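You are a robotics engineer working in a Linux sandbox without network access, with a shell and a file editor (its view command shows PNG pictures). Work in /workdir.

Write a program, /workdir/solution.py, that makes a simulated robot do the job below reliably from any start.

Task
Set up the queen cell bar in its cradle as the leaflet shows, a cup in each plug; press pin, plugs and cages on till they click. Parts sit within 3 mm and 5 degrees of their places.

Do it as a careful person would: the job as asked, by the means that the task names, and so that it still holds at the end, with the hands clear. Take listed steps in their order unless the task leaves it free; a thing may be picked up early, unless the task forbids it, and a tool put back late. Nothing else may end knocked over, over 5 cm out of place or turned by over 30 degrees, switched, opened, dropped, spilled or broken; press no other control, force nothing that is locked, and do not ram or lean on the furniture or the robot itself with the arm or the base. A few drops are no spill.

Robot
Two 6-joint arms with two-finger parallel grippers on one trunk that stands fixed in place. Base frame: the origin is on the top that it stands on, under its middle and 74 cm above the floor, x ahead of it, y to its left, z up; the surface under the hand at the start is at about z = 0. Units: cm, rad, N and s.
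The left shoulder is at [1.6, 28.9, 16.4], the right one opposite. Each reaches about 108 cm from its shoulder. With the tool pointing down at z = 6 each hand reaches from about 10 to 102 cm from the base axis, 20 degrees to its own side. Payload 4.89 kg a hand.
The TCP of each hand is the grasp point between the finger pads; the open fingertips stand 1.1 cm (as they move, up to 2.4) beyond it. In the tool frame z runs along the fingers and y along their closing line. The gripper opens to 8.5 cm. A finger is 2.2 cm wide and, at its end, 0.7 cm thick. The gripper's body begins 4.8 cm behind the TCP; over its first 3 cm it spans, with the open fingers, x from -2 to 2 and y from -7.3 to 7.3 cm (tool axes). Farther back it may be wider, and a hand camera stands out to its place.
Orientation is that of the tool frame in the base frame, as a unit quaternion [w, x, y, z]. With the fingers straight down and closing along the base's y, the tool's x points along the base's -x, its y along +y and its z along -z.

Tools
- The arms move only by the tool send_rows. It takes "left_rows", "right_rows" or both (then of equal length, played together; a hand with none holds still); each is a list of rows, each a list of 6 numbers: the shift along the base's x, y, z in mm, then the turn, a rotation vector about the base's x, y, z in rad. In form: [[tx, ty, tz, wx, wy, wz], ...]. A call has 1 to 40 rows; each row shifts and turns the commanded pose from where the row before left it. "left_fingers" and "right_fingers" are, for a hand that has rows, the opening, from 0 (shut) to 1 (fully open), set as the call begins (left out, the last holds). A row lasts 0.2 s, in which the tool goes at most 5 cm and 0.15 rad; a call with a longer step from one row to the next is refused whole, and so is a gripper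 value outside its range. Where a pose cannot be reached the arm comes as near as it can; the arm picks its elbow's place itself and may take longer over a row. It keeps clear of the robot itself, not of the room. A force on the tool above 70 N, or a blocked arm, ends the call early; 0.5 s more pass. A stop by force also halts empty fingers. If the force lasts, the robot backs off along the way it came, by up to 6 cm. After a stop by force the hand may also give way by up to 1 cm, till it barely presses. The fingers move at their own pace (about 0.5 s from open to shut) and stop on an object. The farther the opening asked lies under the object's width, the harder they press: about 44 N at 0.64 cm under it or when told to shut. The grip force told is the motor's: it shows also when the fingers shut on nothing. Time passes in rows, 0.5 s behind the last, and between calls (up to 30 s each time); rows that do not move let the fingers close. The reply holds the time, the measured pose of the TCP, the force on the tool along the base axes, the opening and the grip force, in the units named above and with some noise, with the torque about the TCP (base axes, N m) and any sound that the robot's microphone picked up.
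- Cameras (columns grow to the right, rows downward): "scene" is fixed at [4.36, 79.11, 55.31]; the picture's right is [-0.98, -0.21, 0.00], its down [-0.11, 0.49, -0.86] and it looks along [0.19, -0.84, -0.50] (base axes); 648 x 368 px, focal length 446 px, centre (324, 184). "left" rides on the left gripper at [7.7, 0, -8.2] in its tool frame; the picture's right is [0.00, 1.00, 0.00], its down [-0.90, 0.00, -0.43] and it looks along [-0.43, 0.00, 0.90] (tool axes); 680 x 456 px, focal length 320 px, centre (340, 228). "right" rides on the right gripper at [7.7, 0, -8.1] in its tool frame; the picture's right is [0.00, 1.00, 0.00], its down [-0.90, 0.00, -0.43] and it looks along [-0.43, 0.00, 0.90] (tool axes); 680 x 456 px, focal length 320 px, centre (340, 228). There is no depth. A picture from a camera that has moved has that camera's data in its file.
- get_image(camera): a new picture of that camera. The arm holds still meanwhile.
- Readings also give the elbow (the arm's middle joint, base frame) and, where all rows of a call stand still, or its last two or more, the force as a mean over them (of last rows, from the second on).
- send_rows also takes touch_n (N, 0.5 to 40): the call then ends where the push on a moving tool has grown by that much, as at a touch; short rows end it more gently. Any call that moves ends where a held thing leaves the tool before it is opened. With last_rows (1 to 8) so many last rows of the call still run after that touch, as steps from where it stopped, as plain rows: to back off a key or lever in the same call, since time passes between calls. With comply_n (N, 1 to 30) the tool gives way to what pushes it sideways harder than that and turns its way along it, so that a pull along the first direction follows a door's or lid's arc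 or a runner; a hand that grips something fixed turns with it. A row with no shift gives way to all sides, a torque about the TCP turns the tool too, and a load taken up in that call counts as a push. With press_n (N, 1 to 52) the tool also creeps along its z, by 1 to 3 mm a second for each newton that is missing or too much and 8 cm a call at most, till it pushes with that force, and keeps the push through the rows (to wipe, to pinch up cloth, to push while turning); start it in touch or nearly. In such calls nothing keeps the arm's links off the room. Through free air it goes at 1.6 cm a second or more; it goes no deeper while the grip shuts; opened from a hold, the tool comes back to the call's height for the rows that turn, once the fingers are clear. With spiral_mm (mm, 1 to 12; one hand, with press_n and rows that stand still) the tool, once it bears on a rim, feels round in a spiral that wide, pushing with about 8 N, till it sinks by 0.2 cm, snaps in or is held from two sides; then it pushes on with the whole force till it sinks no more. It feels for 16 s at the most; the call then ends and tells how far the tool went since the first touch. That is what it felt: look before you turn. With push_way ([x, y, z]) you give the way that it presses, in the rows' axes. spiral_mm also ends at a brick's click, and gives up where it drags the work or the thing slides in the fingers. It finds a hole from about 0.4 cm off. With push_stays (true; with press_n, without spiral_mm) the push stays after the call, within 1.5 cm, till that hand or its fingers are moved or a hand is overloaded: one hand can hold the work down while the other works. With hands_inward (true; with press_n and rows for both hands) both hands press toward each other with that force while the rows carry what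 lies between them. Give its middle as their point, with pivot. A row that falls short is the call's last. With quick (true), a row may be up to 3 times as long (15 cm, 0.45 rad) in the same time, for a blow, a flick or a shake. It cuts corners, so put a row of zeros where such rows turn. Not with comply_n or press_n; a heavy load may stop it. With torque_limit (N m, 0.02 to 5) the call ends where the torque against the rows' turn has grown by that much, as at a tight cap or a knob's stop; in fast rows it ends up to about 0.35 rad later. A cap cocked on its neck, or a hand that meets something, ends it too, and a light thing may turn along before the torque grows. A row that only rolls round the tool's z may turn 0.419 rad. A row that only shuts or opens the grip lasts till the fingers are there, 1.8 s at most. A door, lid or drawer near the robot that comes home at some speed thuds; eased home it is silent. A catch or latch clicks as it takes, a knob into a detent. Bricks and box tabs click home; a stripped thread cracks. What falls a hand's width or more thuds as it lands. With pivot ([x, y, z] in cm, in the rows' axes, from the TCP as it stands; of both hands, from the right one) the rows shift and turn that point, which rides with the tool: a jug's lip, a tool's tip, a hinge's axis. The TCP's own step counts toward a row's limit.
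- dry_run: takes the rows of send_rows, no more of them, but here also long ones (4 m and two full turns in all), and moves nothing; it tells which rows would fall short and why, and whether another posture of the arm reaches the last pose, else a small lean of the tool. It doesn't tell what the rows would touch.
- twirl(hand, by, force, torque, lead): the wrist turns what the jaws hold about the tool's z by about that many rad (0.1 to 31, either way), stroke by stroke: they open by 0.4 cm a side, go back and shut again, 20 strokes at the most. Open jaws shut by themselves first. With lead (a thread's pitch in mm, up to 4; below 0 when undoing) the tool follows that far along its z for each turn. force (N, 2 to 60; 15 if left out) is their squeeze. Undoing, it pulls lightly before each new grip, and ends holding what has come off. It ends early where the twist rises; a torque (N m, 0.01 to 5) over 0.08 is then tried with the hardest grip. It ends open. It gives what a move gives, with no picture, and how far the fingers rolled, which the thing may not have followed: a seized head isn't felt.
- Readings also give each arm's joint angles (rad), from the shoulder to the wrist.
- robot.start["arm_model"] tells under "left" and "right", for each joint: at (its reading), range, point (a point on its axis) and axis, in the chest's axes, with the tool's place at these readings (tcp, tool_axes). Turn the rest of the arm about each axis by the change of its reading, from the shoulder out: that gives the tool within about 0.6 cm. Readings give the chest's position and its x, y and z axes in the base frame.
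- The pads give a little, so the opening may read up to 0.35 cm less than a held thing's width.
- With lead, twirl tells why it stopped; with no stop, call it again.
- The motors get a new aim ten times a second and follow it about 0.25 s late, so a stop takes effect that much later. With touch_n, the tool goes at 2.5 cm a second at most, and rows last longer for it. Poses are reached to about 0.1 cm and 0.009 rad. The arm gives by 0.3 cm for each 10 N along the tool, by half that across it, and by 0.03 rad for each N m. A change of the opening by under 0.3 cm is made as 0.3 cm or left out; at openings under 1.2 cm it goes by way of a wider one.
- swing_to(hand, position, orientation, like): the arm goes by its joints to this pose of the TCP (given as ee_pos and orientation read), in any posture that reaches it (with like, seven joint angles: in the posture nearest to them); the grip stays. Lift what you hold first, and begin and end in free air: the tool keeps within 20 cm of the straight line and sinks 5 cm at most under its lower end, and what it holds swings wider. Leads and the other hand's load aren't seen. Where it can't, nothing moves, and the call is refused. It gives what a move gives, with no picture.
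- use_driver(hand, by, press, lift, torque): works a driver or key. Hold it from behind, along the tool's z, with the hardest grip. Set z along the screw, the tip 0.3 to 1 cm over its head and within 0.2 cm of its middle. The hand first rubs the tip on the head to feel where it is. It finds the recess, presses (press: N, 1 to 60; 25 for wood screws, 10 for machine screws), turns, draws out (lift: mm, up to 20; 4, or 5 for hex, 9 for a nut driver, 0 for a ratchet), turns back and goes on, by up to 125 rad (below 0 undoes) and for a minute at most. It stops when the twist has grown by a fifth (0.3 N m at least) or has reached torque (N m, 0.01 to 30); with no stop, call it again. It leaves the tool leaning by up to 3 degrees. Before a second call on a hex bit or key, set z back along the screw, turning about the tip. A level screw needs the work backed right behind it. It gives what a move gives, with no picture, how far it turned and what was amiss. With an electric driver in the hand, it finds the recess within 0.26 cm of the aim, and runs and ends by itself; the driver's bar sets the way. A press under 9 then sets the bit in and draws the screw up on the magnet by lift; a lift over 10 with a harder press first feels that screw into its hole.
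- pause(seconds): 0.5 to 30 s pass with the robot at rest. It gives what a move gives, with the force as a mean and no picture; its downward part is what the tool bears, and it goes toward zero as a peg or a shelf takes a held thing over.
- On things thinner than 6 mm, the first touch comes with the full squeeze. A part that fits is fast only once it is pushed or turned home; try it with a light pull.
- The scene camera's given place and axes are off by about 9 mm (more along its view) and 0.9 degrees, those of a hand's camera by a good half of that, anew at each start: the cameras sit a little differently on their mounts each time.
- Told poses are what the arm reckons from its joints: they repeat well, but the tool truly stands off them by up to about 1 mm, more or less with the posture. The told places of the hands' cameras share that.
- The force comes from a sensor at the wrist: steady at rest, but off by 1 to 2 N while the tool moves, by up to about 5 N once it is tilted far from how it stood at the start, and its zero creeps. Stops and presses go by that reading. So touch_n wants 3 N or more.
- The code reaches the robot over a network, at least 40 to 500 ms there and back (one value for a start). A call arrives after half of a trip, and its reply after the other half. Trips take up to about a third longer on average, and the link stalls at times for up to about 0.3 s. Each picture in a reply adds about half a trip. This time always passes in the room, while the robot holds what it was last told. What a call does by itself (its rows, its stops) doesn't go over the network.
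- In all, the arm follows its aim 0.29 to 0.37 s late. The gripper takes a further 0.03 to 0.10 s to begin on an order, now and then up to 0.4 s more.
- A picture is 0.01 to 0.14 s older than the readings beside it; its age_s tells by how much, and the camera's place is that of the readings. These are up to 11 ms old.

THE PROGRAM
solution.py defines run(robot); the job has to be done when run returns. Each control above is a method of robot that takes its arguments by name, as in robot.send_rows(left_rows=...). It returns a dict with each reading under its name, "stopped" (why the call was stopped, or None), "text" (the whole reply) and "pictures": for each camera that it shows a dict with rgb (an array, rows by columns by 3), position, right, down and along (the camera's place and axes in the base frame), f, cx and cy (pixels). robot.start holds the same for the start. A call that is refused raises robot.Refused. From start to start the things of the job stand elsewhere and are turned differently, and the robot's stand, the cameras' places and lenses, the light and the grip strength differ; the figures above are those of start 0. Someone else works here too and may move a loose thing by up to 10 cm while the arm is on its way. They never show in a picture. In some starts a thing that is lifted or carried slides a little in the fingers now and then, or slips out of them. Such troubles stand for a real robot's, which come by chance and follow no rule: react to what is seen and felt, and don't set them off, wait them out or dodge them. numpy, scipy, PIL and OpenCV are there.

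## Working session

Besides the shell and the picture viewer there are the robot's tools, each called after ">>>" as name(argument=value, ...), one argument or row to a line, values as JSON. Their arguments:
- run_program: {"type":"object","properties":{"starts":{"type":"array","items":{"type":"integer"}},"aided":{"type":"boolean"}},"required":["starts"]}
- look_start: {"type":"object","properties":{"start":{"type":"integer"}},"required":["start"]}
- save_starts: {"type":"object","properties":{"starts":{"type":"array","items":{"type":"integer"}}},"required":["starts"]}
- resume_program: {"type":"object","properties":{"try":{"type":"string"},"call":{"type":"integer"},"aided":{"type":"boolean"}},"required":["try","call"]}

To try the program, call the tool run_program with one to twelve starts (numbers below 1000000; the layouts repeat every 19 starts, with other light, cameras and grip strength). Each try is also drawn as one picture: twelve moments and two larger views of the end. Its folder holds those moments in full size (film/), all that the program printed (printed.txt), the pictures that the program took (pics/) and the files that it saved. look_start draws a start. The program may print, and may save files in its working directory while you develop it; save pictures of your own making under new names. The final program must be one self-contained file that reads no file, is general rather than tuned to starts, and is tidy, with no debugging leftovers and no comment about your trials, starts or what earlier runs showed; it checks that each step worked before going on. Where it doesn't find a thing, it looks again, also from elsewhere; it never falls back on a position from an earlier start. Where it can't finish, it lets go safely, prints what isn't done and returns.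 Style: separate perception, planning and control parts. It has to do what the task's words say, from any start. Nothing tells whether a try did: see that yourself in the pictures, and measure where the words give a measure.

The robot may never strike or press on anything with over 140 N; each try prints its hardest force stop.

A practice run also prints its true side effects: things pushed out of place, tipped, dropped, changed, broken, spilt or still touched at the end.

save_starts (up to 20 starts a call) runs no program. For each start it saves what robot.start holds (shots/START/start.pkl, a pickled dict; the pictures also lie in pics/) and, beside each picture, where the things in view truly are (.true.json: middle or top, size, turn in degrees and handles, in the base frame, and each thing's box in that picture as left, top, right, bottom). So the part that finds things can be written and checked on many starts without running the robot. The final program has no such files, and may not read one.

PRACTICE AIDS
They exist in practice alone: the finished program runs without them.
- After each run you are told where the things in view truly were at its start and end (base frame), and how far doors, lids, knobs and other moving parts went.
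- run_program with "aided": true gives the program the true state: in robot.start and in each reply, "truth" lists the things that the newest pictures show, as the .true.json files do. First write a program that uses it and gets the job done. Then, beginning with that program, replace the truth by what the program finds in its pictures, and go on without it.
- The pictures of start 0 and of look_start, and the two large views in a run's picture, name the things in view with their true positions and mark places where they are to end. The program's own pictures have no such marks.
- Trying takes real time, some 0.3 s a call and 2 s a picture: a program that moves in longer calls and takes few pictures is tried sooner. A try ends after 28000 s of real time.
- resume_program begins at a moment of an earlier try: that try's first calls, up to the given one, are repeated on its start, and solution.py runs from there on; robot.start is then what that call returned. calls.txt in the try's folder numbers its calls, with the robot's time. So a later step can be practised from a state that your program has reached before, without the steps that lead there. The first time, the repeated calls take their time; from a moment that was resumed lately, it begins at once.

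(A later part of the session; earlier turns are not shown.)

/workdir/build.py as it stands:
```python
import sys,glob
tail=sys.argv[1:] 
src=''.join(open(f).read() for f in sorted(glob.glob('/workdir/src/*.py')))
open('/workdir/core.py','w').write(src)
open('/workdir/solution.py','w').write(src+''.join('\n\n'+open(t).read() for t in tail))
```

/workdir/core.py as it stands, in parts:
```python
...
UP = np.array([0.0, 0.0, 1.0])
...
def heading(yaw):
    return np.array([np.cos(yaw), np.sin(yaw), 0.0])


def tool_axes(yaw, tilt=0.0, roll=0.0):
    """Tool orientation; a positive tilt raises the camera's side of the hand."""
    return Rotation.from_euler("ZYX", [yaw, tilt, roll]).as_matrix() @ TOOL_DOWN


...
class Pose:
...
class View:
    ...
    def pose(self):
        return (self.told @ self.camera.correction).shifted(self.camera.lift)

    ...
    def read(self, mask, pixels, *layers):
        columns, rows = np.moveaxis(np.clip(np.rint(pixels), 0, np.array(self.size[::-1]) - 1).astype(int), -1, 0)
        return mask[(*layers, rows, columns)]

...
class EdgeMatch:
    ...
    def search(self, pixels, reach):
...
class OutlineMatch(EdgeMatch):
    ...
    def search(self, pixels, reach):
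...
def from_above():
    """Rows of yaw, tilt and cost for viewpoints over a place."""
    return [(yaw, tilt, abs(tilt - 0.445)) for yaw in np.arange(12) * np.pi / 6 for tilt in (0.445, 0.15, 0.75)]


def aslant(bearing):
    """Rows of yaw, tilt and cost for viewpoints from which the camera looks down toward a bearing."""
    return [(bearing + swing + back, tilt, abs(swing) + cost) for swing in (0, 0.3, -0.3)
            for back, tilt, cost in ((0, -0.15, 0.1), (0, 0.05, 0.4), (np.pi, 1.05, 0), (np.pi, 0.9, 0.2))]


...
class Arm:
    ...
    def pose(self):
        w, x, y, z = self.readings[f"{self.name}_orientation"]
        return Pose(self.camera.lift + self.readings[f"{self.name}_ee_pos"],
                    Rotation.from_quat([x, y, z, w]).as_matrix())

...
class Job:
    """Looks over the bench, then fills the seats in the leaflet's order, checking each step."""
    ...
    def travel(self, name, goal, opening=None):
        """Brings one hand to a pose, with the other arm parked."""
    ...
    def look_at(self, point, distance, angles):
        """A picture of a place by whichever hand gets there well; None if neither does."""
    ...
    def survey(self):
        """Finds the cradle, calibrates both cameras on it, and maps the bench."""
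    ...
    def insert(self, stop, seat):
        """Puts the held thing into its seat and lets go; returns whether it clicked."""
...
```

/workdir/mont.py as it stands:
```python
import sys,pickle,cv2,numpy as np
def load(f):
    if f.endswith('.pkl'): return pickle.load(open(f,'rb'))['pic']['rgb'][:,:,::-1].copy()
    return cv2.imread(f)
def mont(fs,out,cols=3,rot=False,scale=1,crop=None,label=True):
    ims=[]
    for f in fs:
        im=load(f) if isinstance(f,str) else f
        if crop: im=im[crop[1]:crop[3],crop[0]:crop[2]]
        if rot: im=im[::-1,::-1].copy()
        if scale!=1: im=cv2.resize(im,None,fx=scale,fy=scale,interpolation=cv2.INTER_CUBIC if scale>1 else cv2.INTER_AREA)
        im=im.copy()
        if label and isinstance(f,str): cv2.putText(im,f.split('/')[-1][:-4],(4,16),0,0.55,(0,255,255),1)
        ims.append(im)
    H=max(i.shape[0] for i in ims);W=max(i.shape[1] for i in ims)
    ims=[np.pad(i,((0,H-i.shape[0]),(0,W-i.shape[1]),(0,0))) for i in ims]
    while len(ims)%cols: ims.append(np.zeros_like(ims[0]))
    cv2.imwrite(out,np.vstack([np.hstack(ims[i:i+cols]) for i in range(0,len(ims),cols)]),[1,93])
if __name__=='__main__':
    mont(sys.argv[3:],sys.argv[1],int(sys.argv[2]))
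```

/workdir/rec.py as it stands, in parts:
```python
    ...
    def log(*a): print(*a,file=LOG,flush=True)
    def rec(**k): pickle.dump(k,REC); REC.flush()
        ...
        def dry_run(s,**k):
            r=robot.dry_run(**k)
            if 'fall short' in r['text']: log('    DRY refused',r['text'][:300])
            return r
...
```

```bash
cd /workdir && cat src/d_kin.py src/e_plan.py src/f_grasp.py
```

```text
# =============================================================================
# Planning
# =============================================================================

class Kinematics:
    """Closed-form model of one arm, elbow up.  The left arm mirrors the right one."""

    UPPER, FORE, OFFSET, WRIST, TOOL = 42.5, 39.22, 13.4, 10.0, 24.2

    def __init__(self, model, chest):
        base = np.add(model["point"][0], chest)
        self.base = base
        self.mirror = np.array([1.0, -np.sign(base[1]), 1.0])
        limits = np.delete(np.array(model["range"]), 2, axis=0)
        self.low, self.high = limits[:, 0] + 0.06, limits[:, 1] - 0.06
        self.low[2] = 0.3

    def solve(self, p, R):
        """Joint angles for rows of poses, whether they exist, and the arm's spheres by link."""
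        base = self.base * self.mirror
        x, z = R[:, :, 0] * self.mirror, R[:, :, 2] * self.mirror
        centre = p * self.mirror - self.TOOL * z
        d = centre - base
        radius = np.hypot(d[:, 0], d[:, 1])
        q1 = np.arctan2(d[:, 1], d[:, 0]) - np.arcsin(np.minimum(self.OFFSET / radius, 1))
        out = np.column_stack([np.cos(q1), np.sin(q1), 0 * q1])
        side = np.cross(UP, out)
        link = unit(np.cross(z, side))
        wrist = centre - self.WRIST * link - self.OFFSET * side
        ahead, height = ((wrist - base) * out).sum(1), wrist[:, 2] - base[2]
        bend = (ahead ** 2 + height ** 2 - self.UPPER ** 2 - self.FORE ** 2) / (2 * self.UPPER * self.FORE)
        q3 = np.arccos(np.clip(bend, -1, 1))
        q2 = np.arctan2(ahead, height) - np.arctan2(self.FORE * np.sin(q3), self.UPPER + self.FORE * np.cos(q3))
        q4 = q2 + q3 + np.arctan2(link[:, 2], (link * out).sum(1))
        q5 = np.arccos(np.clip((z * side).sum(1), -1, 1))
        q6 = np.arctan2((np.cross(x, link) * z).sum(1), -(link * x).sum(1))
        q = np.column_stack([q1, q2, q3, q4, q5, q6])
        exists = (radius > self.OFFSET + 2) & (np.abs(bend) < 1) & (np.sin(q5) > 0.25)
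        exists &= ((q > self.low) & (q < self.high)).all(1)
        elbow = base + self.UPPER * (np.sin(q2)[:, None] * out + np.cos(q2)[:, None] * UP)
        root = base + 0 * out

        def capsule(a, b, size, count):
            points = np.linspace(a, b, count, axis=1) * self.mirror
            return np.concatenate([points, np.full(points.shape[:2] + (1,), size)], axis=2)

        links = {
            "column": capsule(root - 14 * UP, root, 7.6, 3),
            "shoulder": capsule(root + 4 * side, root + 15.5 * side, 6.4, 4),
            "upper": capsule(root + 13.8 * side, elbow + 13.8 * side, 5.3, 11),
            "elbow": capsule(elbow + 15.5 * side, elbow + 0.7 * side, 6.4, 4),
            "fore": capsule(elbow + 0.7 * side, wrist + 0.7 * side, 4.6, 12),
            "wrist": np.concatenate([capsule(wrist - side, wrist + 13.4 * side, 4.6, 5),
                                     capsule(centre - 7 * link, centre + link, 4.4, 3),
                                     capsule(centre - 2.5 * z, centre + 8 * z, 4.4, 4)], axis=1),
            "cuff": capsule(wrist + 0.7 * side, wrist + 0.7 * side, 7.2, 1),
        }
        return q, exists, links

    def spheres(self, pose, opening):
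        """The whole arm with its hand at one pose."""
        p, R = stacked([pose])
        hand = carried(np.vstack(hand_spheres(opening)), p, R)
        return np.concatenate([*self.solve(p, R)[2].values(), hand], axis=1)[0]

    def pose_at(self, q1, q2, q3):
        """The tool's pose, pointing down, at these angles of the first three joints."""
        out = heading(q1)
        ahead = self.UPPER * np.sin(q2) + self.FORE * np.sin(q2 + q3) + self.WRIST
        height = self.UPPER * np.cos(q2) + self.FORE * np.cos(q2 + q3) - self.TOOL
        p = self.base + (ahead * out + self.OFFSET * np.cross(UP, out) + height * UP) * self.mirror
        return Pose(p, tool_axes(q1 * self.mirror[1]))


def gap_between(a, b):
    """Least distance, for each pose, between spheres a (poses, n, 4) and b (poses or 1, m, 4)."""
    u, v = a[..., :3], b[..., :3]
    square = (u ** 2).sum(2)[:, :, None] + (v ** 2).sum(2)[:, None] - 2 * u @ v.transpose(0, 2, 1)
    return (np.sqrt(square.clip(0)) - a[:, :, None, 3] - b[:, None, :, 3]).min((1, 2))


def carried(spheres, p, R):
    """Spheres of the tool frame in the base frame, for rows of poses."""
    centres = np.einsum("nij,mj->nmi", R, spheres[:, :3]) + p[:, None]
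    return np.concatenate([centres, np.broadcast_to(spheres[:, 3:], centres.shape[:2] + (1,))], axis=2)


def coordinates(pose):
    """A tool pose as x, y, z, yaw, tilt, roll; paths are straight lines in these."""
    return np.r_[pose.p, tool_angles(pose.R)]


def poses_along(rows):
    return rows[:, :3], Rotation.from_euler("ZYX", rows[:, 3:]).as_matrix() @ TOOL_DOWN


def divided(a, b, shift, angle):
    """Even steps from a to b, both included, none longer than this shift and angle."""
    count = max(np.linalg.norm(b[:3] - a[:3]) / shift, np.linalg.norm(b[3:] - a[3:]) / angle)
    return np.linspace(a, b, int(count) + 2)


class Clearance:
    """Tells how much room one arm has among the obstacles and beside the other arm."""

    MAST = np.array([(-0.15 * z, 0, z, 6.0) for z in range(2, 70, 4)])
    FAR = 1.6

    def __init__(self, arm, other_spheres, obstacles):
        self.arm = arm
        self.others = np.vstack([other_spheres, self.MAST])[None]
        self.tree = cKDTree(obstacles, leafsize=32, balanced_tree=False)

    def from_things(self, spheres, margin, over_table=0.0):
        distance = self.tree.query(spheres[..., :3], distance_upper_bound=spheres[..., 3].max() + margin + self.FAR)[0]
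        return (np.minimum(distance, spheres[..., 2] + over_table) - spheres[..., 3]).min(1) - margin

    def measure(self, p, R, opening, load=None, is_aloft=True):
        """For rows of poses: spare room to the things, spare room to the robot, joint angles.

        A load that is not aloft may touch the things.
        """
        q, exists, links = self.arm.solve(p, R)
        room, body = np.full(len(p), -np.inf), np.full(len(p), -np.inf)
        if not exists.any():
            return room, body, q
        p, R, links = p[exists], R[exists], {name: spheres[exists] for name, spheres in links.items()}

        def joined(*names):
            return np.concatenate([links[name] for name in names], axis=1)

        pads, hand = (carried(spheres, p, R) for spheres in hand_spheres(opening))
        spare = [self.from_things(pads, 0.2, 1.1), self.from_things(hand[:, hand[0, :, 3] < 3], 0.6),
                 self.from_things(hand[:, hand[0, :, 3] >= 3], 0.6),
                 self.from_things(joined("wrist", "fore"), 2.0), self.from_things(links["cuff"], 2.0)]
        spare.append(np.where((pads[..., 2] - pads[..., 3]).min(1) < -0.1, -1.0, self.FAR))
        hand = np.concatenate([hand, pads[:, ::6]], axis=1)
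        moving = np.concatenate([hand, joined("wrist", "fore", "elbow", "upper")], axis=1)
        gaps = [gap_between(hand, joined("column", "shoulder", "upper")) - 2.5,
                gap_between(hand, links["fore"]) - 2.0,
                gap_between(links["wrist"], joined("column", "shoulder")) - 3.0,
                gap_between(moving, self.others) - 2.5]
        if load is not None:
            load = carried(load, p, R)
            spare += [self.from_things(load, 0.0)] if is_aloft else []
            gaps += [gap_between(load, joined("shoulder", "upper", "fore")) - 2.8,
                     gap_between(load, links["column"]) - 1.0, gap_between(load, self.others) - 1.5]
        room[exists], body[exists] = np.min(spare, axis=0).clip(max=self.FAR), np.min(gaps, axis=0)
        return room, body, q

    def along(self, poses, opening, load=None):
        """Least spare room, to the things and to the robot, over some poses."""
        room, body, _ = self.measure(*stacked(poses), opening, load)
        return room.min(), body.min()


class Router:
    """Finds a free way between two tool poses as a list of corners."""

    WANTED_ROOM = 1.2

    def __init__(self, clearance, opening, load=None):
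        self.clearance, self.opening, self.load = clearance, opening, load

    def routes(self, start, goal):
        """Yields free routes, the plainest first."""
        room, body, q = self.clearance.measure(*stacked([start, goal]), self.opening, self.load)
        if body[1] < -0.7:
            return
        room, body = np.nan_to_num([room, body], neginf=0.0)  # the hand may stand at the very edge of its range
        a, b = coordinates(start), coordinates(goal)
        sign = self.clearance.arm.mirror[1]
        expected = a[3] + sign * ((q[1, 0] - q[1, 5]) - (q[0, 0] - q[0, 5]))
        b[3] = expected + wrap(b[3] - expected)
        for route in self.candidates(a, b):
            if self.is_free(route, room, min(0.0, body.min() - 0.05)):
                yield route

    def candidates(self, a, b):
        def raised(corner, z, upright=False):
            return np.r_[corner[:2], max(z, corner[2]), corner[3], corner[4:] * (not upright)]

        yield [a, b]
        top = max(a[2], b[2])
        for z in top + np.array([0, 3, 7, 12, 20]):
            yield [a, raised(a, z), raised(b, z), b]
        for z in (max(top, 20), 36):
            yield [a, raised(a, z), raised(a, z, True), raised(b, z, True), raised(b, z), b]
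        random = np.random.default_rng(0)
        base = self.clearance.arm.base

        def near(corner):
            via = corner + np.r_[random.normal(0, 5, 3), random.normal(0, 0.3, 2), 0]
            via[:2] += random.uniform(-8, 16) * unit(corner[:2] - base[:2])
            via[2] = np.clip(via[2] + random.uniform(0, 20), 12, 50)
            via[4:] *= random.uniform(0, 1)
            return via

        for attempt in range(180):
            vias = [near(a), near(b)]
            if attempt % 3 == 0:
                vias = [vias[attempt // 3 % 2]]
            elif attempt % 3 == 1:
                vias.insert(1, near(np.r_[40, base[1] / 2, 20, (a[3:] + b[3:]) / 2]))
            yield [a, raised(a, a[2] + attempt % 2 * 4), *vias, raised(b, b[2] + attempt % 2 * 4), b]

    def is_free(self, route, end_rooms, least_body):
        rows = np.vstack([divided(a, b, 1.5, 0.08) for a, b in zip(route, route[1:])])
        p, R = poses_along(rows)
        q, exists, _ = self.clearance.arm.solve(p, R)
        if not exists[1:].all() or np.abs(np.diff(q, axis=0)).max() > 0.5:
            return False
        steps = np.abs(np.diff(rows, axis=0)) @ [1, 1, 1, 10, 10, 10]
        way = np.r_[0, np.cumsum(steps)]
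        wanted = np.minimum(np.minimum(end_rooms[0] + 0.1 * way, end_rooms[1] + 0.1 * (way[-1] - way)) - 0.1,
                            self.WANTED_ROOM)
        for some in (slice(3, None, 6), slice(1, None)):
            room, body, _ = self.clearance.measure(p[some], R[some], self.opening, self.load)
            if (room < wanted[some]).any() or (body < least_body).any():
                return False
        return True


@dataclass(eq=False)
class Grip:
    """How the hand holds a thing: the tool's pose in the thing's frame."""

    tool: Pose
    width: float
    merit: float = 0.0

    def load(self, shape):
        """The held thing's spheres in the tool frame."""
        return Thing(shape, self.tool.inverse()).spheres


def grip_at(tip, axes, width, merit):
    return Grip(Pose(np.asarray(tip, float) - fingertip(width) * axes[:, 2], axes), width, merit)


def side_grips(part, slant, stances, lowest, shallow, cramped):
    """Grips at a slant from the part's axis: the one whose pads cover most of its band, or if cramped those round it.

    The pads stay over the part's z = lowest, and shallow cm over the table in each of the stances.
    """
    axes = tool_axes(0, slant)
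    tips = np.array(offsets(x=np.arange(-1.5, 1.5, 0.03), z=np.arange(-1, part.length + 1, 0.04)))[:, :3]
    pad = tips[:, None] + [x * axes[:, 0] - z * axes[:, 2] for x in (-PAD_HALF_WIDTH, PAD_HALF_WIDTH) for z in (0, 3)]
    over_table = {UPRIGHT: pad[..., 2], INVERTED: part.length - pad[..., 2],
                  LYING: part.radius + (1 if slant >= 0 else -1) * pad[..., 0]}
    allowed = np.all([over_table[stance].min(1) >= shallow for stance in stances], axis=0)
    allowed &= pad[..., 2].min(1) >= lowest
    band = (np.arange(*part.band, 0.05)[:, None] * UP - tips[allowed, None]) @ axes
    depth = np.minimum(PAD_HALF_WIDTH - np.abs(band[..., 0]), np.minimum(-band[..., 2], 3 + band[..., 2]))
    covered = 0.05 * ((depth + 0.1) / 0.4).clip(0, 1).sum(1)
    tips, covered = tips[allowed][covered > 0.3], covered[covered > 0.3]
    if not len(tips):
        return []
    off_middle = np.linalg.norm(tips - 0.8 * axes[:, 2] - max(lowest + 1.4, part.length / 2) * UP, axis=1)
    chosen = [(covered.clip(max=1.8) - 0.02 * off_middle).argmax()]
    if cramped:
        ways = [np.array([np.cos(a), 0, np.sin(a)]) for a in np.arange(8) * np.pi / 4]
        aims = [tips[chosen[0]] + reach * part.length * way for way in ways for reach in (0.25, 0.5)]
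        for aim in aims:
            nearest = np.linalg.norm(tips - aim, axis=1).argmin()
            if np.linalg.norm(tips[chosen] - tips[nearest], axis=1).min() > 0.15 * part.length:
                chosen.append(nearest)
    return [grip_at(tips[i], axes, part.width, 0.7 * np.log(min(covered[i], 1.5))) for i in chosen[cramped:]]


def end_grips(part, cramped):
    """Grips on both ends of a lying part: from above, or if cramped also off centre or leaning about its axis."""
    ways = [(0.0, height, shift) for height in (0.15, part.radius - 0.3)
            for shift in ((0.8, -0.8) if cramped else (0,))]
    ways += [(lean, 0.15, 0) for lean in (0.45, -0.45, 0.8, -0.8) if cramped]
    grips = []
    for (lean, height, shift), side in itertools.product(ways, (1, -1)):
        spin = turn(UP * lean)
        depth = (part.radius - height) / (np.cos(lean) + abs(np.sin(lean)))
        tip = spin @ (depth, shift + np.sign(lean) * (PAD_HALF_WIDTH - depth), part.length / 2)
        grips.append(grip_at(tip, spin @ np.column_stack([(0, side, 0), (0, 0, side), (1, 0, 0)]), part.length,
                             -1.0 - height / 3))
    return grips


def bar_grips(stance, cramped):
    """Grips across the bar from above.  A bar that is to be tipped over is held near its top only."""
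    rings, gaps = [(x, 0.08 * abs(x)) for x in BAR.RINGS], [(x, 0.08 * abs(x)) for x in (0, 6.5, -6.5, 12.3, -12.3)]
    if stance == UPRIGHT:
        heights = [(0.55, rings + gaps), (1.1, rings)] if cramped else [(BAR.floor, rings + gaps[:3])]
        return [grip_at((x, 0, z + PAD_HALF_WIDTH * abs(np.sin(tilt))), tool_axes(0, tilt), BAR.width,
                        -cost - 1.5 * abs(tilt))
                for z, spots in heights for x, cost in spots for tilt in (0, 0.3, -0.3, 0.6, -0.6)]
    width, spots, z = (1.0, gaps, 1.4 + 0.4 * cramped) if stance == LYING else (BAR.width, rings + gaps, 1.33)
    back = BAR.resting(stance, 0, 0).inverse()
    return [Grip(back @ grip_at((x, 0, z), tool_axes(yaw), width, 0).tool, width, -cost)
            for x, cost in spots for yaw in (0, np.pi)]


@functools.cache
def grips_for(shape, stances, to_seat, cramped):
    """The grips in which a thing can be taken from, and set down in, the given stances."""
    if shape is BAR:
        return bar_grips(stances[0], cramped)
    grips, lowest = [], shape.floor if to_seat else -np.inf
    for degrees, shallow in itertools.product([*range(-165, 181, 15), 55, 65, 70], (0.1, 1.15)):
        leans = [{UPRIGHT: abs(degrees), LYING: abs(90 - abs(degrees)), INVERTED: 180 - abs(degrees)}[stance]
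                 for stance in stances + (UPRIGHT,) * to_seat]
        if max(leans) <= 75 and (shallow < 1 or shape is CAGE and LYING in stances):
            for grip in side_grips(shape, np.radians(degrees), stances, lowest, shallow, cramped):
                grip.merit -= 0.3 * np.sum(np.radians(leans) ** 2) + 0.3 * (degrees < 0) * to_seat + 0.3 * (shallow > 1)
                grips.append(grip)
    return grips + (end_grips(shape, cramped) if set(stances) == {LYING} and not to_seat else [])


def stand_off(tool, distance):
    """Back from a grasp, on a line from which the camera sees between the fingers."""
    closing = tool.R[:, 1]
    return tool.shifted(distance * (-tool.axis if tool.R[2, 0] > 0 else unit(UP - closing * closing[2])))


def viewpoint(point, distance, yaw, tilt):
    """The tool pose at which the camera looks at a point from this distance, clear of the fingers."""
    axes = tool_axes(yaw, tilt)
    return Pose(point - axes @ CAMERA_MOUNT.apply(np.array([0, -2, distance])), axes)


def from_above():
    """Rows of yaw, tilt and cost for viewpoints over a place."""
    return [(yaw, tilt, abs(tilt - 0.445)) for yaw in np.arange(12) * np.pi / 6 for tilt in (0.445, 0.15, 0.75)]


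def aslant(bearing):
    """Rows of yaw, tilt and cost for viewpoints from which the camera looks down toward a bearing."""
    return [(bearing + swing + back, tilt, abs(swing) + cost) for swing in (0, 0.3, -0.3)
            for back, tilt, cost in ((0, -0.15, 0.1), (0, 0.05, 0.4), (np.pi, 1.05, 0), (np.pi, 0.9, 0.2))]


@dataclass(eq=False)
class Stop:
    """One end of a transfer: the thing's pose, turned about its own axis as it suits the arm."""

    pose: Pose
    opening: float
    merit: float


@dataclass(eq=False)
class Transfer:
    arm: str
    thing: Thing
    grip: Grip
    pick: Stop
    place: Stop
    to_seat: bool

    @property
    def merit(self):
        return self.grip.merit + self.pick.merit + self.place.merit


class Planner:
    """Chooses arm and grip so that a thing can be both taken and put where it belongs."""

    STAND_OFF = 6.0
    LIFT = 3.0
    LEAST_ROOM = -0.25
    GOOD_MERIT = 1.0

    def __init__(self, models, resting_spheres, bench):
        self.models, self.resting_spheres, self.bench = models, resting_spheres, bench
        self.shunned = []  # tool poses at which something went wrong

    def clearance(self, arm, without=None, seat=None):
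        """Room for one arm while the other rests.  What lies under a seat is left out: the grips keep over it."""
        points = self.bench.obstacles(without)
        if seat is not None:
            under = points[:, 2] < seat.pose.p[2] + seat.shape.short + seat.shape.floor
            points = points[~(under & (np.linalg.norm(points[:, :2] - seat.pose.p[:2], axis=1) < 3))]
        other = next(spheres for name, spheres in self.resting_spheres.items() if name != arm)
        return Clearance(self.models[arm], other, points)

    def clearance_at(self, arm, thing):
        """Room for taking a thing, which may be perched on its seat."""
        return self.clearance(arm, thing, thing if self.bench.seat_under(thing) else None)

    def best_stop(self, clearance, shape, poses, grip):
        """Of some poses of a thing, the one at which the hand has most room to hold it, come and go; or None."""
        best = None
        for slack, cost in ((1.3, 0.0), (0.6, 0.25)):
            opening = min(grip.width + slack, FULL_OPENING)
            tools = [pose @ grip.tool for pose in poses]
            room, body, q = clearance.measure(*stacked(tools), opening)
            usable = np.flatnonzero((room > self.LEAST_ROOM) & (body > 0))
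            if not len(usable):
                continue
            ways = [[stand_off(tools[i], d) for d in (1.5, 3.5, self.STAND_OFF)]
                    + [tools[i].shifted(z * UP) for z in (1.5, self.LIFT)] for i in usable]
            rooms, bodies, joints = clearance.measure(*stacked(sum(ways, [])), opening)
            elbow = joints[:, 2].reshape(len(usable), -1).min(1)
            lifted = clearance.measure(*stacked([way[-1] for way in ways]), opening, grip.load(shape), False)[1]
            room = np.minimum(room[usable], rooms.reshape(len(usable), -1).min(1))
            body = np.min([body[usable], bodies.reshape(len(usable), -1).min(1), lifted], axis=0)
            merit = (room.clip(max=1.0) + 5 * room.clip(max=0.1) + 0.15 * body.clip(max=3) - cost
                     - 0.03 * q[usable, 5] ** 2 - 0.3 * np.cos(q[usable, 4]) ** 2 - 2 * (0.6 - elbow).clip(0))
            merit -= [1.5 * sum(tools[i].is_near(pose, 1.5, 0.4) for pose in self.shunned) for i in usable]
            merit[(room < self.LEAST_ROOM) | (body < 0)] = -np.inf
            i = merit.argmax()
            if merit[i] > (best.merit if best else -np.inf):
                best = Stop(poses[usable[i]], opening, merit[i])
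            if best and room[i] > 0.7:
                break
        return best

    @staticmethod
    def spun(shape, pose):
        """The poses in which a thing looks as it does in this one."""
        count = 2 if shape is BAR or Thing(shape, pose).stance == LYING else 24
        return [pose @ level_pose(0, 0, 0, 2 * np.pi * i / count) for i in range(count)]

    def transfers(self, thing, targets, to_seat, without=None, cramped=False):
        """All feasible ways to bring a thing to one of the target poses, the best first."""
        shape = thing.shape
        put = Thing(shape, targets[0])
        stances = (thing.stance, put.stance) if put.is_on_table else (thing.stance,)
        places = [pose.shifted(to_seat * shape.short * UP) for target in targets for pose in self.spun(shape, target)]
        found = []
        for arm in self.models:
            at_pick = self.clearance_at(arm, without or thing)
            at_place = self.clearance(arm, without or thing, put if to_seat else None)
            for grip in sorted(grips_for(shape, stances, to_seat, cramped), key=lambda grip: -grip.merit):
                if any(other.arm == arm and other.merit > grip.merit + 3.6 for other in found):
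                    break
                pick = self.best_stop(at_pick, shape, self.spun(shape, thing.pose), grip)
                place = pick and self.best_stop(at_place, shape, places, grip)
                if place:
                    found.append(Transfer(arm, thing, grip, pick, place, to_seat))
        return sorted(found, key=lambda transfer: -transfer.merit)

    def free_spots(self, shape, stance, without=None):
        """Resting poses in the open, on the near side of the bench, the roomiest first."""
        points = self.bench.obstacles(without)
        tree = cKDTree(np.vstack([points[:, :2], *(model.base[:2] for model in self.models.values())]))
        spots = np.array(offsets(x=np.arange(16, 52, 2.0), y=np.arange(-36, 37, 2.0)))[:, :2]
        yaws = [0.0] if shape is not BAR and stance != LYING else np.arange(8) * np.pi / 4
        outlines = np.array([shape.resting(stance, 0, 0, yaw).apply(shape.spheres[:, :3])[:, :2] for yaw in yaws])
        room = tree.query(spots[:, None, None] + outlines)[0].min(2)
        merit = room.clip(max=8) - 0.04 * np.abs(spots - (30, 0)).sum(1)[:, None]
        poses = []
        while len(poses) < 3 * len(yaws) and merit.max() > 2:
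            i = merit.max(1).argmax()
            poses += [shape.resting(stance, *spots[i], yaw) for yaw, spare in zip(yaws, room[i]) if spare > 3]
            merit[np.linalg.norm(spots - spots[i], axis=1) < 12] = 0
        return poses

    def relocation(self, thing, seat):
        """A move to the open table from where the thing can go to its seat, and the lesser merit of the two moves."""
        shape, options = thing.shape, [(-np.inf, None)]
        for stance in [stance for stance in shape.stances if stance != INVERTED]:
            onward = [(ways[0].merit, pose) for pose in self.free_spots(shape, stance, thing)
                      if (ways := self.transfers(Thing(shape, pose), [seat], True, thing))]
            merits = sorted((merit for merit, _ in onward), reverse=True)
            for cramped, merit in itertools.product((False, True), merits[:1] + merits[::-7][::-1]):
                if max(option[0] for option in options) < min(merit - 0.2, self.GOOD_MERIT if cramped else np.inf):
                    spots = [pose for other, pose in onward if other >= merit]
                    ways = self.transfers(thing, spots, False, None, cramped)
                    options += [(min(merit, way.merit), way) for way in ways]
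        return max(options, key=lambda option: option[0])

    def turning(self, thing, seat):
        """A move that lays a thing on the open table, so turned that a relocation can follow; or None."""
        for pose in self.free_spots(thing.shape, LYING) if thing.shape is not BAR else ():
            if (way := self.plain_move(thing, [pose])) and self.relocation(Thing(thing.shape, pose), seat)[1]:
                return way
        return None

    def plain_move(self, thing, targets):
        """The best way to bring a thing to one of some poses on the table, or None."""
        for cramped in (False, True):
            if targets and (ways := self.transfers(thing, targets, False, None, cramped)):
                return ways[0]
        return None

    def putting_aside(self, thing):
        """A move to the open table, in the stance that the thing is in if it can rest so."""
        stances = sorted(thing.shape.stances, key=lambda stance: abs(stance - thing.stance))
        return first(self.plain_move(thing, self.free_spots(thing.shape, stance, thing)) for stance in stances[:2])

    def clearing(self, thing):
        """A move to the open table of a neighbour that hems a thing in, or None."""
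        gaps = {other: gap_between(thing.spheres[None], other.spheres[None])[0]
                for other in self.bench.loose if other is not thing}
        return first(map(self.putting_aside, sorted((other for other in gaps if gaps[other] < 7), key=gaps.get)))

    def righting(self, thing):
        """A move after which an overturned thing lies a quarter turn nearer to upright.

        The bar is leant till it tips.  A small part is let go just over the table
        if the fingers have no room beside it.
        """
        if thing.shape is BAR:
            spots = self.free_spots(BAR, UPRIGHT, thing)
            roll = BAR.TIPPING[thing.stance]
            return self.plain_move(thing, [BAR.rolled(roll, *spot.p[:2], spot.yaw) for spot in spots])
        spots = self.free_spots(thing.shape, LYING, thing)
        return first(self.plain_move(thing, [spot.shifted(rise * UP) for spot in spots]) for rise in (0, 0.5, 1.0))

    def next_transfer(self, things, seat, busy_arm):
        """The best move toward filling a seat with one of some things, or None.  The arm that is out is preferred."""
        if all(thing.is_overturned for thing in things):
            return first(map(self.righting, things)) or first(map(self.clearing, things))
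        things = [thing for thing in things if not thing.is_overturned]
        ways = [way for thing in things for way in self.transfers(thing, [seat], True)]
        best = max(ways, key=lambda way: way.merit + 0.3 * (way.arm == busy_arm), default=None)
        if best and best.merit > self.GOOD_MERIT:
            return best
        for thing in things:
            merit, way = self.relocation(thing, seat)
            if merit > (best.merit + 0.8 if best else -np.inf):
                return way
        return best or first(self.turning(thing, seat) or self.clearing(thing) for thing in things)

    def way_to_table(self, arm, shape, grip):
        """Where a held thing can be set down, or None."""
        clearance = self.clearance(arm)
        for stance in shape.stances:
            poses = [pose for spot in self.free_spots(shape, stance) for pose in self.spun(shape, spot)]
            stop = self.best_stop(clearance, shape, poses, grip) if poses else None
            if stop:
                return stop
        return None

    def pressing_poses(self, thing, seat, busy_arm):
        """Pairs of arm and tool pose at which the shut fingertips lie on a seated part's top, the best first."""
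        tip = seat.p + (thing.shape.length + fingertip(0)) * UP
        poses = [Pose(tip, tool_axes(yaw)) for yaw in np.arange(12) * np.pi / 6]
        rows = []
        for arm in self.models:
            room, body, q = self.clearance(arm, thing).measure(*stacked(poses), 0.0)
            merit = room.clip(max=1) + 0.1 * body.clip(max=3) - 0.03 * q[:, 5] ** 2 + 0.5 * (arm == busy_arm)
            rows += [(merit[i], arm, poses[i]) for i in np.flatnonzero((room > self.LEAST_ROOM) & (body > 0))]
        return [row[1:] for row in sorted(rows, key=lambda row: -row[0])[:4]]

    def viewpoints(self, point, distance, angles, opening):
        """Rows of merit, arm and tool pose for looking at a point, given rows of yaw, tilt and cost."""
        poses = [viewpoint(point, distance, yaw, tilt) for yaw, tilt, _ in angles]
        rows = []
        for arm in self.models:
            room, body, q = self.clearance(arm).measure(*stacked(poses), opening)
            merit = 0.4 * room + 0.1 * body.clip(max=3) - 0.03 * q[:, 5] ** 2
            rows += [(merit[i] - angles[i][2], arm, poses[i])
                     for i in np.flatnonzero((room > 1.2) & (body > 0.3))]
        return rows
```

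View /workdir/runs/032_start500002/film.png

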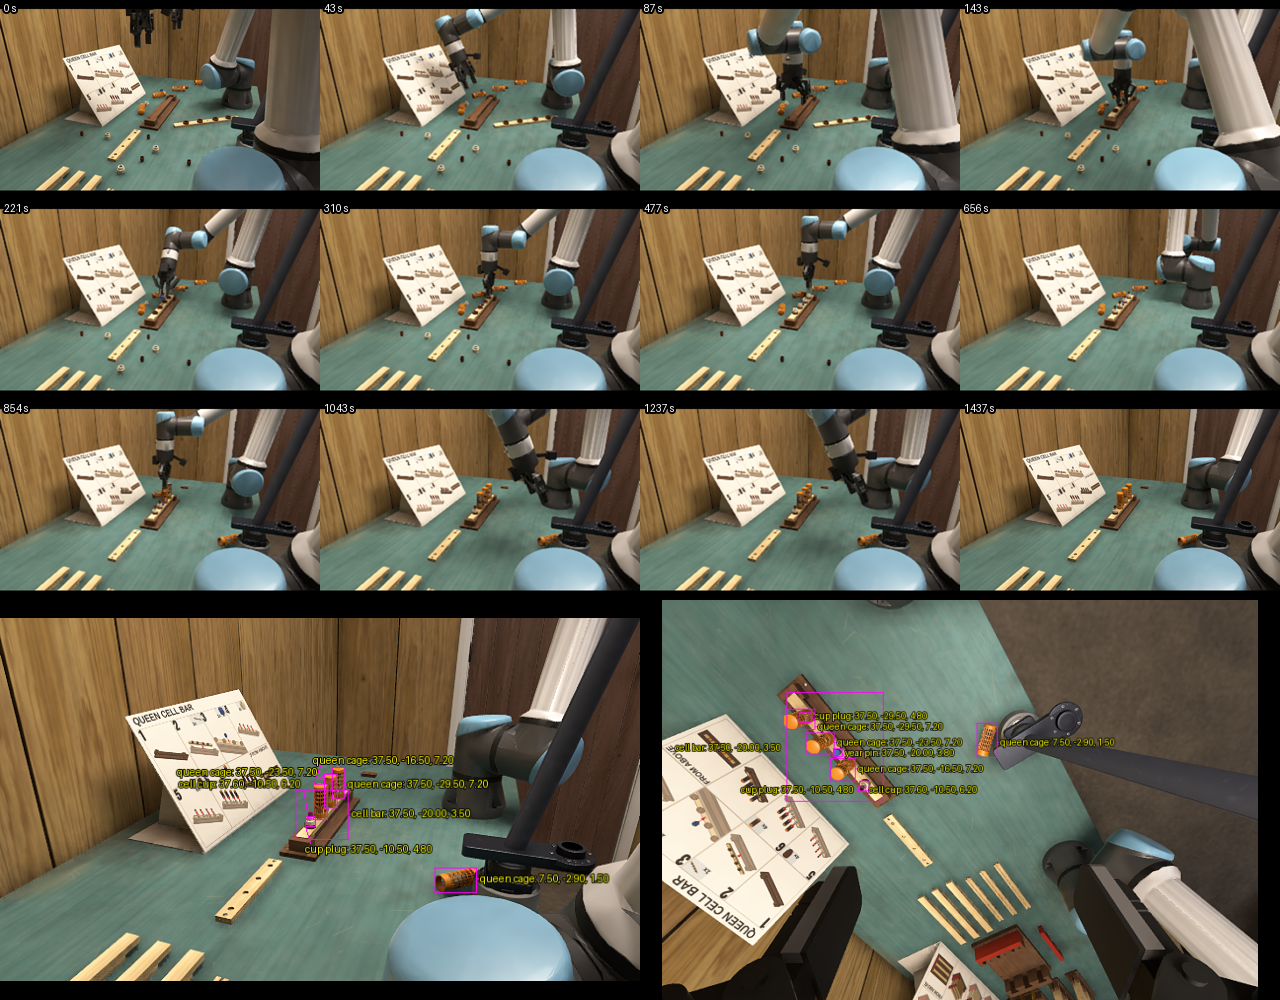

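```bash
cd /workdir && cat > t39.py <<'E'
import re,glob,numpy as np
def vec(s): return np.array([float(v) for v in s.split()])
for f in sorted(glob.glob('runs/0[1-3]*/log.txt')):
    L=open(f).read().split('\n')
    for i,l in enumerate(L):
        m=re.match(r'FALLEN (\w+) \[(.*?)\]',l)
        if m and 'left the tool' in ' '.join(L[i-3:i]):
            p=vec(m[2]); plan=[x for x in L[:i] if x.startswith('PLAN')][-1]
            src=re.search(r' at \[(.*?)\]',plan); 
            nxt=None
            for x in L[i:i+14]:
                g=re.search(r'search_round %s .*-> (\w+) #\d+ \[\'\[(.*?)\] st (\S+)'%m[1],x)
                if g: nxt=(g[1],vec(g[2]),g[3]); 
                if g and g[1]=='True' or x.startswith('PLAN'): break
            print(f.split('/')[1],m[1],'from',src and vec(src[1]).round()[:2],'at',p.round(),'found',nxt and (nxt[0],nxt[1].round()[:2],nxt[2]), nxt and nxt[0]=='True' and round(np.linalg.norm(nxt[1][:2]-p[:2])))
E
python t39.py; cat inject.py exp_drop.py | head -70; cat devlib.py | head -50
```

```text
025_start22 bar from [19. -4.] at [30. -5.  6.] found ('True', array([22., -4.]), '1') 8
025_start22 plug from [46.  8.] at [16. 20.  4.] found ('True', array([15., 21.]), '0') 2
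027_start38 cage from [ 51. -26.] at [ 51. -26.  13.] found ('True', array([ 50., -26.]), '0') 1
027_start46 cage from [ 44. -26.] at [39. -9. 15.] found ('True', array([38., -2.]), '0') 8
028_start49 bar from [52.  6.] at [52.  6.  4.] found ('True', array([52.,  6.]), '1') 0
028_start50 plug from [36.  7.] at [35.  7.  8.] found ('True', array([37., 15.]), '1') 8
029_start60 cup from [25. 21.] at [28. 12.  9.] found ('True', array([13., 11.]), '1') 15
031_start88 cage from [25.  1.] at [26. -6. 16.] found ('True', array([30.,  1.]), '0') 8
032_start500001 bar from [17.  6.] at [26. -2.  5.] found ('True', array([20.,  4.]), '1') 8
032_start500002 cage from [ 29. -69.] at [ 32. -55.  13.] found ('False', array([ 38., -52.]), '0') False
032_start500012 pin from [32. -1.] at [ 20. -16.   4.] found ('True', array([20., -8.]), '-1') 8
032_start500012 cup from [47. 36.] at [47. 36.  4.] found ('True', array([47., 34.]), '0') 2
# practice only: lets things fall on purpose
RNG=np.random.default_rng()
FAULT=dict(chance=lambda job,shape:0.0,span=(0.3,1.0),job=None)
_drive=Job.drive; _follow=Arm.follow
def _drive2(job,arm,goal):
    FAULT['now']=bool(job.held) and arm is job.arm and np.linalg.norm(goal.p-arm.pose.p)>6 and RNG.random()<FAULT['chance'](job,job.held[0]); FAULT['job']=job
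    return _drive(job,arm,goal)
def _follow2(arm,route):
    if not FAULT.get('now'): return _follow(arm,route)
    FAULT['now']=False; shape,grip=FAULT['job'].held
    steps=np.vstack([route[0],*[divided(a,b,4.0,0.13)[1:] for a,b in zip(route,route[1:])]]); rows=list(Arm.rows_through(steps))
    k=max(1,int(round(len(rows)*RNG.uniform(*FAULT['span']))))
    for f in range(0,k,40): arm.send(rows[f:min(k,f+40)])
    print('INJECT drop',shape.name,(arm.pose@grip.tool.inverse()).apply(shape.middle).round(1))
    arm.send(rows[k:k+2]+[Arm.STILL]*3,grip.width+1.5); arm.send([Arm.STILL]*4,grip.width-shape.squeeze)
    raise Setback('the arm was held up on its way')
Job.drive=_drive2; Arm.follow=_follow2
# practice only: up to three drops a run, the kinds chosen by the start
_plain=run
def run(robot):
    key=int(round(abs(robot.start['scene_key'] if 'scene_key' in robot.start else robot.start['pictures']['scene']['position'][0])*1000))
    global RNG; RNG=np.random.default_rng(key)
    left=dict(bar=int(RNG.random()<.6),pin=int(RNG.random()<.5),plug=1,cup=1,cage=int(RNG.random()<.7))
    def chance(job,shape):
        if left[shape.name] and RNG.random()<(.4 if shape.name in('plug','cup','cage') else 1): left[shape.name]-=1; return 1.0
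        return 0.0
    FAULT.update(chance=chance,span=(0.4,1.0)); _plain(robot)
import pickle,glob,sys,time,json,os
sys.path.insert(0,'/workdir')
from core import *
from mont import mont
np.set_printoptions(suppress=True,linewidth=170,precision=3)
ST=pickle.load(open('/workdir/shots/0/start.pkl','rb'))
KIN={h:Kinematics(ST['arm_model'][h],ST['chest position']) for h in('left','right')}
def tool(rd,h):
    w,x,y,z=rd[h+'_orientation']; return Pose(np.array(rd[h+'_ee_pos'],float),Rotation.from_quat([x,y,z,w]).as_matrix())
def mkview(s,cams):
    h=s['hand']; o='left' if h=='right' else 'right'; rd=s['read']; t=tool(rd,h)
    sph=np.vstack([np.concatenate(list(KIN[h].solve(*stacked([t]))[2].values()),1)[0],KIN[o].spheres(tool(rd,o),rd[o+'_opening'])])
    v=View(s['pic'],cams[h],t,min(8.5,max(0,rd[h+'_opening'])),sph); v.rgb=s['pic']['rgb']; v.tag=s.get('tag'); v.hand=h; v.truth=s.get('truth'); return v
def load(d):
    cams={h:Camera() for h in KIN}
    return [mkview(s,cams) for s in pickle.load(open(d+'/shots.pkl','rb'))],cams
def bgr(v): return v.rgb[:,:,::-1].copy()
def outline(im,m,col):
    cv2.drawContours(im,cv2.findContours(m.astype(np.uint8),cv2.RETR_LIST,cv2.CHAIN_APPROX_NONE)[0],-1,col,1); return im
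def classes(v):
    im=np.zeros(v.size+(3,),np.uint8)
    for k,c in dict(table=(90,110,60),blue=(255,0,0),orange=(0,140,255),brown=(20,40,130),cream=(200,240,255),dark=(0,0,0)).items(): im[v.colours[k]]=c
    return outline(im,v.blocked,(255,0,255))
def zoom(v,things,c=None,w=50,s=3,cols=((0,255,255),(255,0,255),(0,255,0))):
    if c is None: c=v.project(things[0].middle)
    x0,y0=int(c[0]-w),int(c[1]-w)
    im=cv2.warpAffine(bgr(v),np.float32([[s,0,(.5-x0)*s-.5],[0,s,(.5-y0)*s-.5]]),(int(2*w*s),int(2*w*s)),flags=cv2.INTER_CUBIC)
    for t,col in zip(things,list(cols)*9):
        P,_=t.shape.edges(t.pose.inverse().apply(v.pose.p))
        for p in v.project(t.pose.apply(P)): cv2.circle(im,(int((p[0]-x0+.5)*s),int((p[1]-y0+.5)*s)),1,col,-1)
    return im
_=0
NAMES={'cell bar':BAR,'cell cup':CUP,'cup plug':PLUG,'queen cage':CAGE,'year pin':PIN}
def setup(d):
    V,cams=load(d); S=[v for v in V if v.tag=='survey']; c=find_cradle(S); ps=[]
    for h in cams: ps.append(calibrate([v for v in V if v.tag=='cal' and v.hand==h],c)[0])
    c=level_pose(*(ps[0].p+ps[1].p)/2,(ps[0].yaw+ps[1].yaw)/2)
    return V,S,cams,c
```

```bash
cd /workdir && cat rv.py; grep -E "search_round|^PLAN" runs/032_start500002/log.txt | sed -n '15,30p' | cut -c1-170; ls runs/032_start500002/pics | tail -4; cat mont.py; tail -5 runs/032_start500002/calls.txt | cut -c1-200
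```

```text
from devlib import *
SH={s.name:s for s in (BAR,PIN,PLUG,CUP,CAGE,CRADLE)}; SH['leaflet']=LEAFLET
def th(t): return Thing(SH[t[0]],Pose(t[1],t[2]),t[3])
class Run:
    def __init__(s,d):
        s.d=d='/workdir/runs/'+d; s.R=[]
        f=open(d+'/rec.pkl','rb')
        while True:
            try: s.R.append(pickle.load(f))
            except Exception: break
        s.files=[x for x in sorted(glob.glob(d+'/pics/*.png'),key=lambda x:int(os.path.basename(x).split('_')[0])) if not os.path.basename(x).startswith('000')]
        s.V={r['n']:r for r in s.R if r['kind']=='view'}
    def view(s,n):
        r=s.V[n]; last=[x for x in s.V.values() if x['hand']==r['hand']][-1]['cam']
        c=Camera(); c.correction=Pose(last[0],last[1]); c.lift=last[2]; c.table_tone=last[3]
        rgb=cv2.imread(s.files[n-1])[:,:,::-1].copy()
        v=View(dict(r['pic'],rgb=rgb),c,Pose(*r['tool']),r['opening'],r['spheres']); v.rgb=rgb; v.truth=r['truth']; v.n=n; return v
    def kind(s,k): return [r for r in s.R if r['kind']==k]
    def bench(s,n):
        r=[r for r in s.kind('bench') if r['n']<=n][-1]; F=[th(t) for t in r['fixed']]
        b=Bench(F[0].pose,F[1] if len(F)>1 else None); b.loose=[th(t) for t in r['loose']]; b.seated=[th(t) for t in r['seated']]
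        sh=b.bare.shape
        if len(r["bare"])*8>=sh[0]*sh[1]: b.bare,b.covered=(np.unpackbits(r[k])[:sh[0]*sh[1]].reshape(sh)>0 for k in('bare','covered'))
        return b
def planner(b): return Planner(KIN,{h:k.spheres(k.pose_at(1,-.3,1.1),8.5) for h,k in KIN.items()},b)
def label(im,t): cv2.putText(im,t,(3,14),0,.5,(0,255,255),1); return im
def auto(v,things,size=360):
    w=max(30,min(220,.75*v.scale_at(things[0].middle)*max(2.5,getattr(things[0].shape,'length',29)))); return zoom(v,things,w=w,s=size/2/w)
if __name__=='__main__':
    R=Run(sys.argv[1]); ims=[]
    for n in map(int,sys.argv[2:]):
        v=R.view(abs(n)); L=[r for r in R.R if r['kind'].startswith('locate') and r['n']==n]
        if L: ims+=[label(auto(v,[th(L[0]['thing'])],456),f'#{n} guess'),label(auto(v,[th(L[0]['found'])],456),f"fit {L[0]['support']:.2f}")]
        else: ims.append(label(bgr(v),f'#{abs(n)}'))
    mont(ims,'v/m.jpg',min(len(ims),4 if ims[0].shape[1]<500 else 3))
PLAN t=856.2 cage seat [ 37.56 -16.46   3.6 ] loose 1/1 0.2s right seat at [ 45.64 -38.23   1.5 ] st 0 m=3.29 g=-0.20 w=2.86 pick [-132.  -20.] 1.77 o=4.2 place [75. 70.]
  search_round cage [ 20. -66.   0.] 1 1 -> False #63 []
  search_round cage [ 20. -44.   0.] 1 1 -> False #64 []
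  search_round cage [ 20. -22.   0.] 1 1 -> True #65 ['[ 7.53 -2.92  1.5 ] st 0 ']
PLAN t=946.2 cage seat [ 37.55 -10.46   3.6 ] loose 1/1 60.1s None
  search_round cage [ 7.53 -2.92  1.5 ] 1 5 -> True #66 ['[ 7.57 -2.78  1.5 ] st 0 ']
PLAN t=979.5 cage seat [ 37.55 -10.46   3.6 ] loose 1/1 53.7s None
  search_round cage [ 7.57 -2.78  1.5 ] 1 5 -> True #67 ['[ 7.57 -2.78  1.5 ] st 0 ']
PLAN t=1011.9 cage seat [ 37.55 -10.46   3.6 ] loose 1/1 48.7s None
  search_round cage [ 7.57 -2.78  1.5 ] 1 5 -> True #68 ['[ 7.54 -2.79  1.5 ] st 0 ']
PLAN t=1044.4 cage seat [ 37.55 -10.46   3.6 ] loose 1/1 42.9s None
  search_round cage [ 7.54 -2.79  1.5 ] 1 5 -> True #69 ['[ 7.55 -2.78  1.5 ] st 0 ']
PLAN t=1076.7 cage seat [ 37.55 -10.46   3.6 ] loose 1/1 40.5s None
  search_round cage [ 7.55 -2.78  1.5 ] 1 5 -> True #70 ['[ 7.55 -2.77  1.5 ] st 0 ']
PLAN t=1109.1 cage seat [ 37.55 -10.46   3.6 ] loose 1/1 39.2s None
  search_round cage [ 7.55 -2.77  1.5 ] 1 5 -> True #71 ['[ 7.54 -2.78  1.5 ] st 0 ']
599_right.json
599_right.png
602_right.json
602_right.png
import sys,pickle,cv2,numpy as np
def load(f):
    if f.endswith('.pkl'): return pickle.load(open(f,'rb'))['pic']['rgb'][:,:,::-1].copy()
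    return cv2.imread(f)
def mont(fs,out,cols=3,rot=False,scale=1,crop=None,label=True):
    ims=[]
    for f in fs:
        im=load(f) if isinstance(f,str) else f
        if crop: im=im[crop[1]:crop[3],crop[0]:crop[2]]
        if rot: im=im[::-1,::-1].copy()
        if scale!=1: im=cv2.resize(im,None,fx=scale,fy=scale,interpolation=cv2.INTER_CUBIC if scale>1 else cv2.INTER_AREA)
        im=im.copy()
        if label and isinstance(f,str): cv2.putText(im,f.split('/')[-1][:-4],(4,16),0,0.55,(0,255,255),1)
        ims.append(im)
    H=max(i.shape[0] for i in ims);W=max(i.shape[1] for i in ims)
    ims=[np.pad(i,((0,H-i.shape[0]),(0,W-i.shape[1]),(0,0))) for i in ims]
    while len(ims)%cols: ims.append(np.zeros_like(ims[0]))
    cv2.imwrite(out,np.vstack([np.hstack(ims[i:i+cols]) for i in range(0,len(ims),cols)]),[1,93])
if __name__=='__main__':
    mont(sys.argv[3:],sys.argv[1],int(sys.argv[2]))
543 1431.3 s dry_run
544 1432.6 s send_rows
545 1433.1 s get_image
546 1433.8 s dry_run
547 1437.2 s send_rows
```

```bash
cd /workdir && cat > exp_mast.py <<'E'
# practice only: pictures of the mast and the arm bases, and what the robot itself keeps clear of
def run(robot):
    job=Job(robot); job.survey()
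    for pt,d in (((1,0,6),24),):
        for b in (100,135,180,225,260):
            A=[(np.radians(b)+sw+back,t,abs(sw)+c) for sw in (0,.2,-.2) for back,t,c in ((0,-.55,0),(0,-.4,.15),(0,-.2,.4),(np.pi,1.3,0.2),(np.pi,1.1,.4))]
            v=job.look_at(np.array(pt,float),d,A); print('mast',b,v and (v.n,v.pose.p.round(1)))
        v=job.look_at(np.array([6,0,6.]),26,from_above()); print('above',v and (v.n,v.pose.p.round(1)))
    for y in (-28.9,):
        for b in (180,240,130):
            v=job.look_at(np.array([4,y,3.]),28,aslant(np.radians(b))); print('base',b,v and (v.n,v.pose.p.round(1)))
    for nm in ('right',):
        for yaw,tilt,z in ((0,0,3),(np.pi/2,0,3),(0,0.6,3),(0,0.9,3),(np.pi,-0.6,3),(np.pi,-.9,3)):
            for b in (0,-45,-90):
                R=tool_axes(yaw+np.radians(b),tilt); u=heading(np.radians(b))
                try: job.travel(nm,Pose(u*20+14*UP,R),4.2)
                except Setback as e: print(yaw,tilt,b,e); continue
                a=job.arm; rows=[[0,0,10*(z-14),0,0,0]]+[[*(-10*u),0,0,0]]*18
                t=robot.dry_run(**{nm+'_rows':rows})['text']
                print(round(yaw,2),tilt,b,t[:260])
E
python - <<'E'
import subprocess
a=open('/workdir/exp_mast.py').read(); r=open('/workdir/rec.py').read()
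open('/workdir/v/tail.py','w').write(a+'\n'+r)
E
python build.py v/tail.py; python -c "
import sys; sys.path.insert(0,'.')
from core import *
print(tool_axes(0,.6).round(2))"
```

```text
[[-0.83  0.   -0.56]
 [ 0.    1.    0.  ]
 [ 0.56  0.   -0.83]]
```

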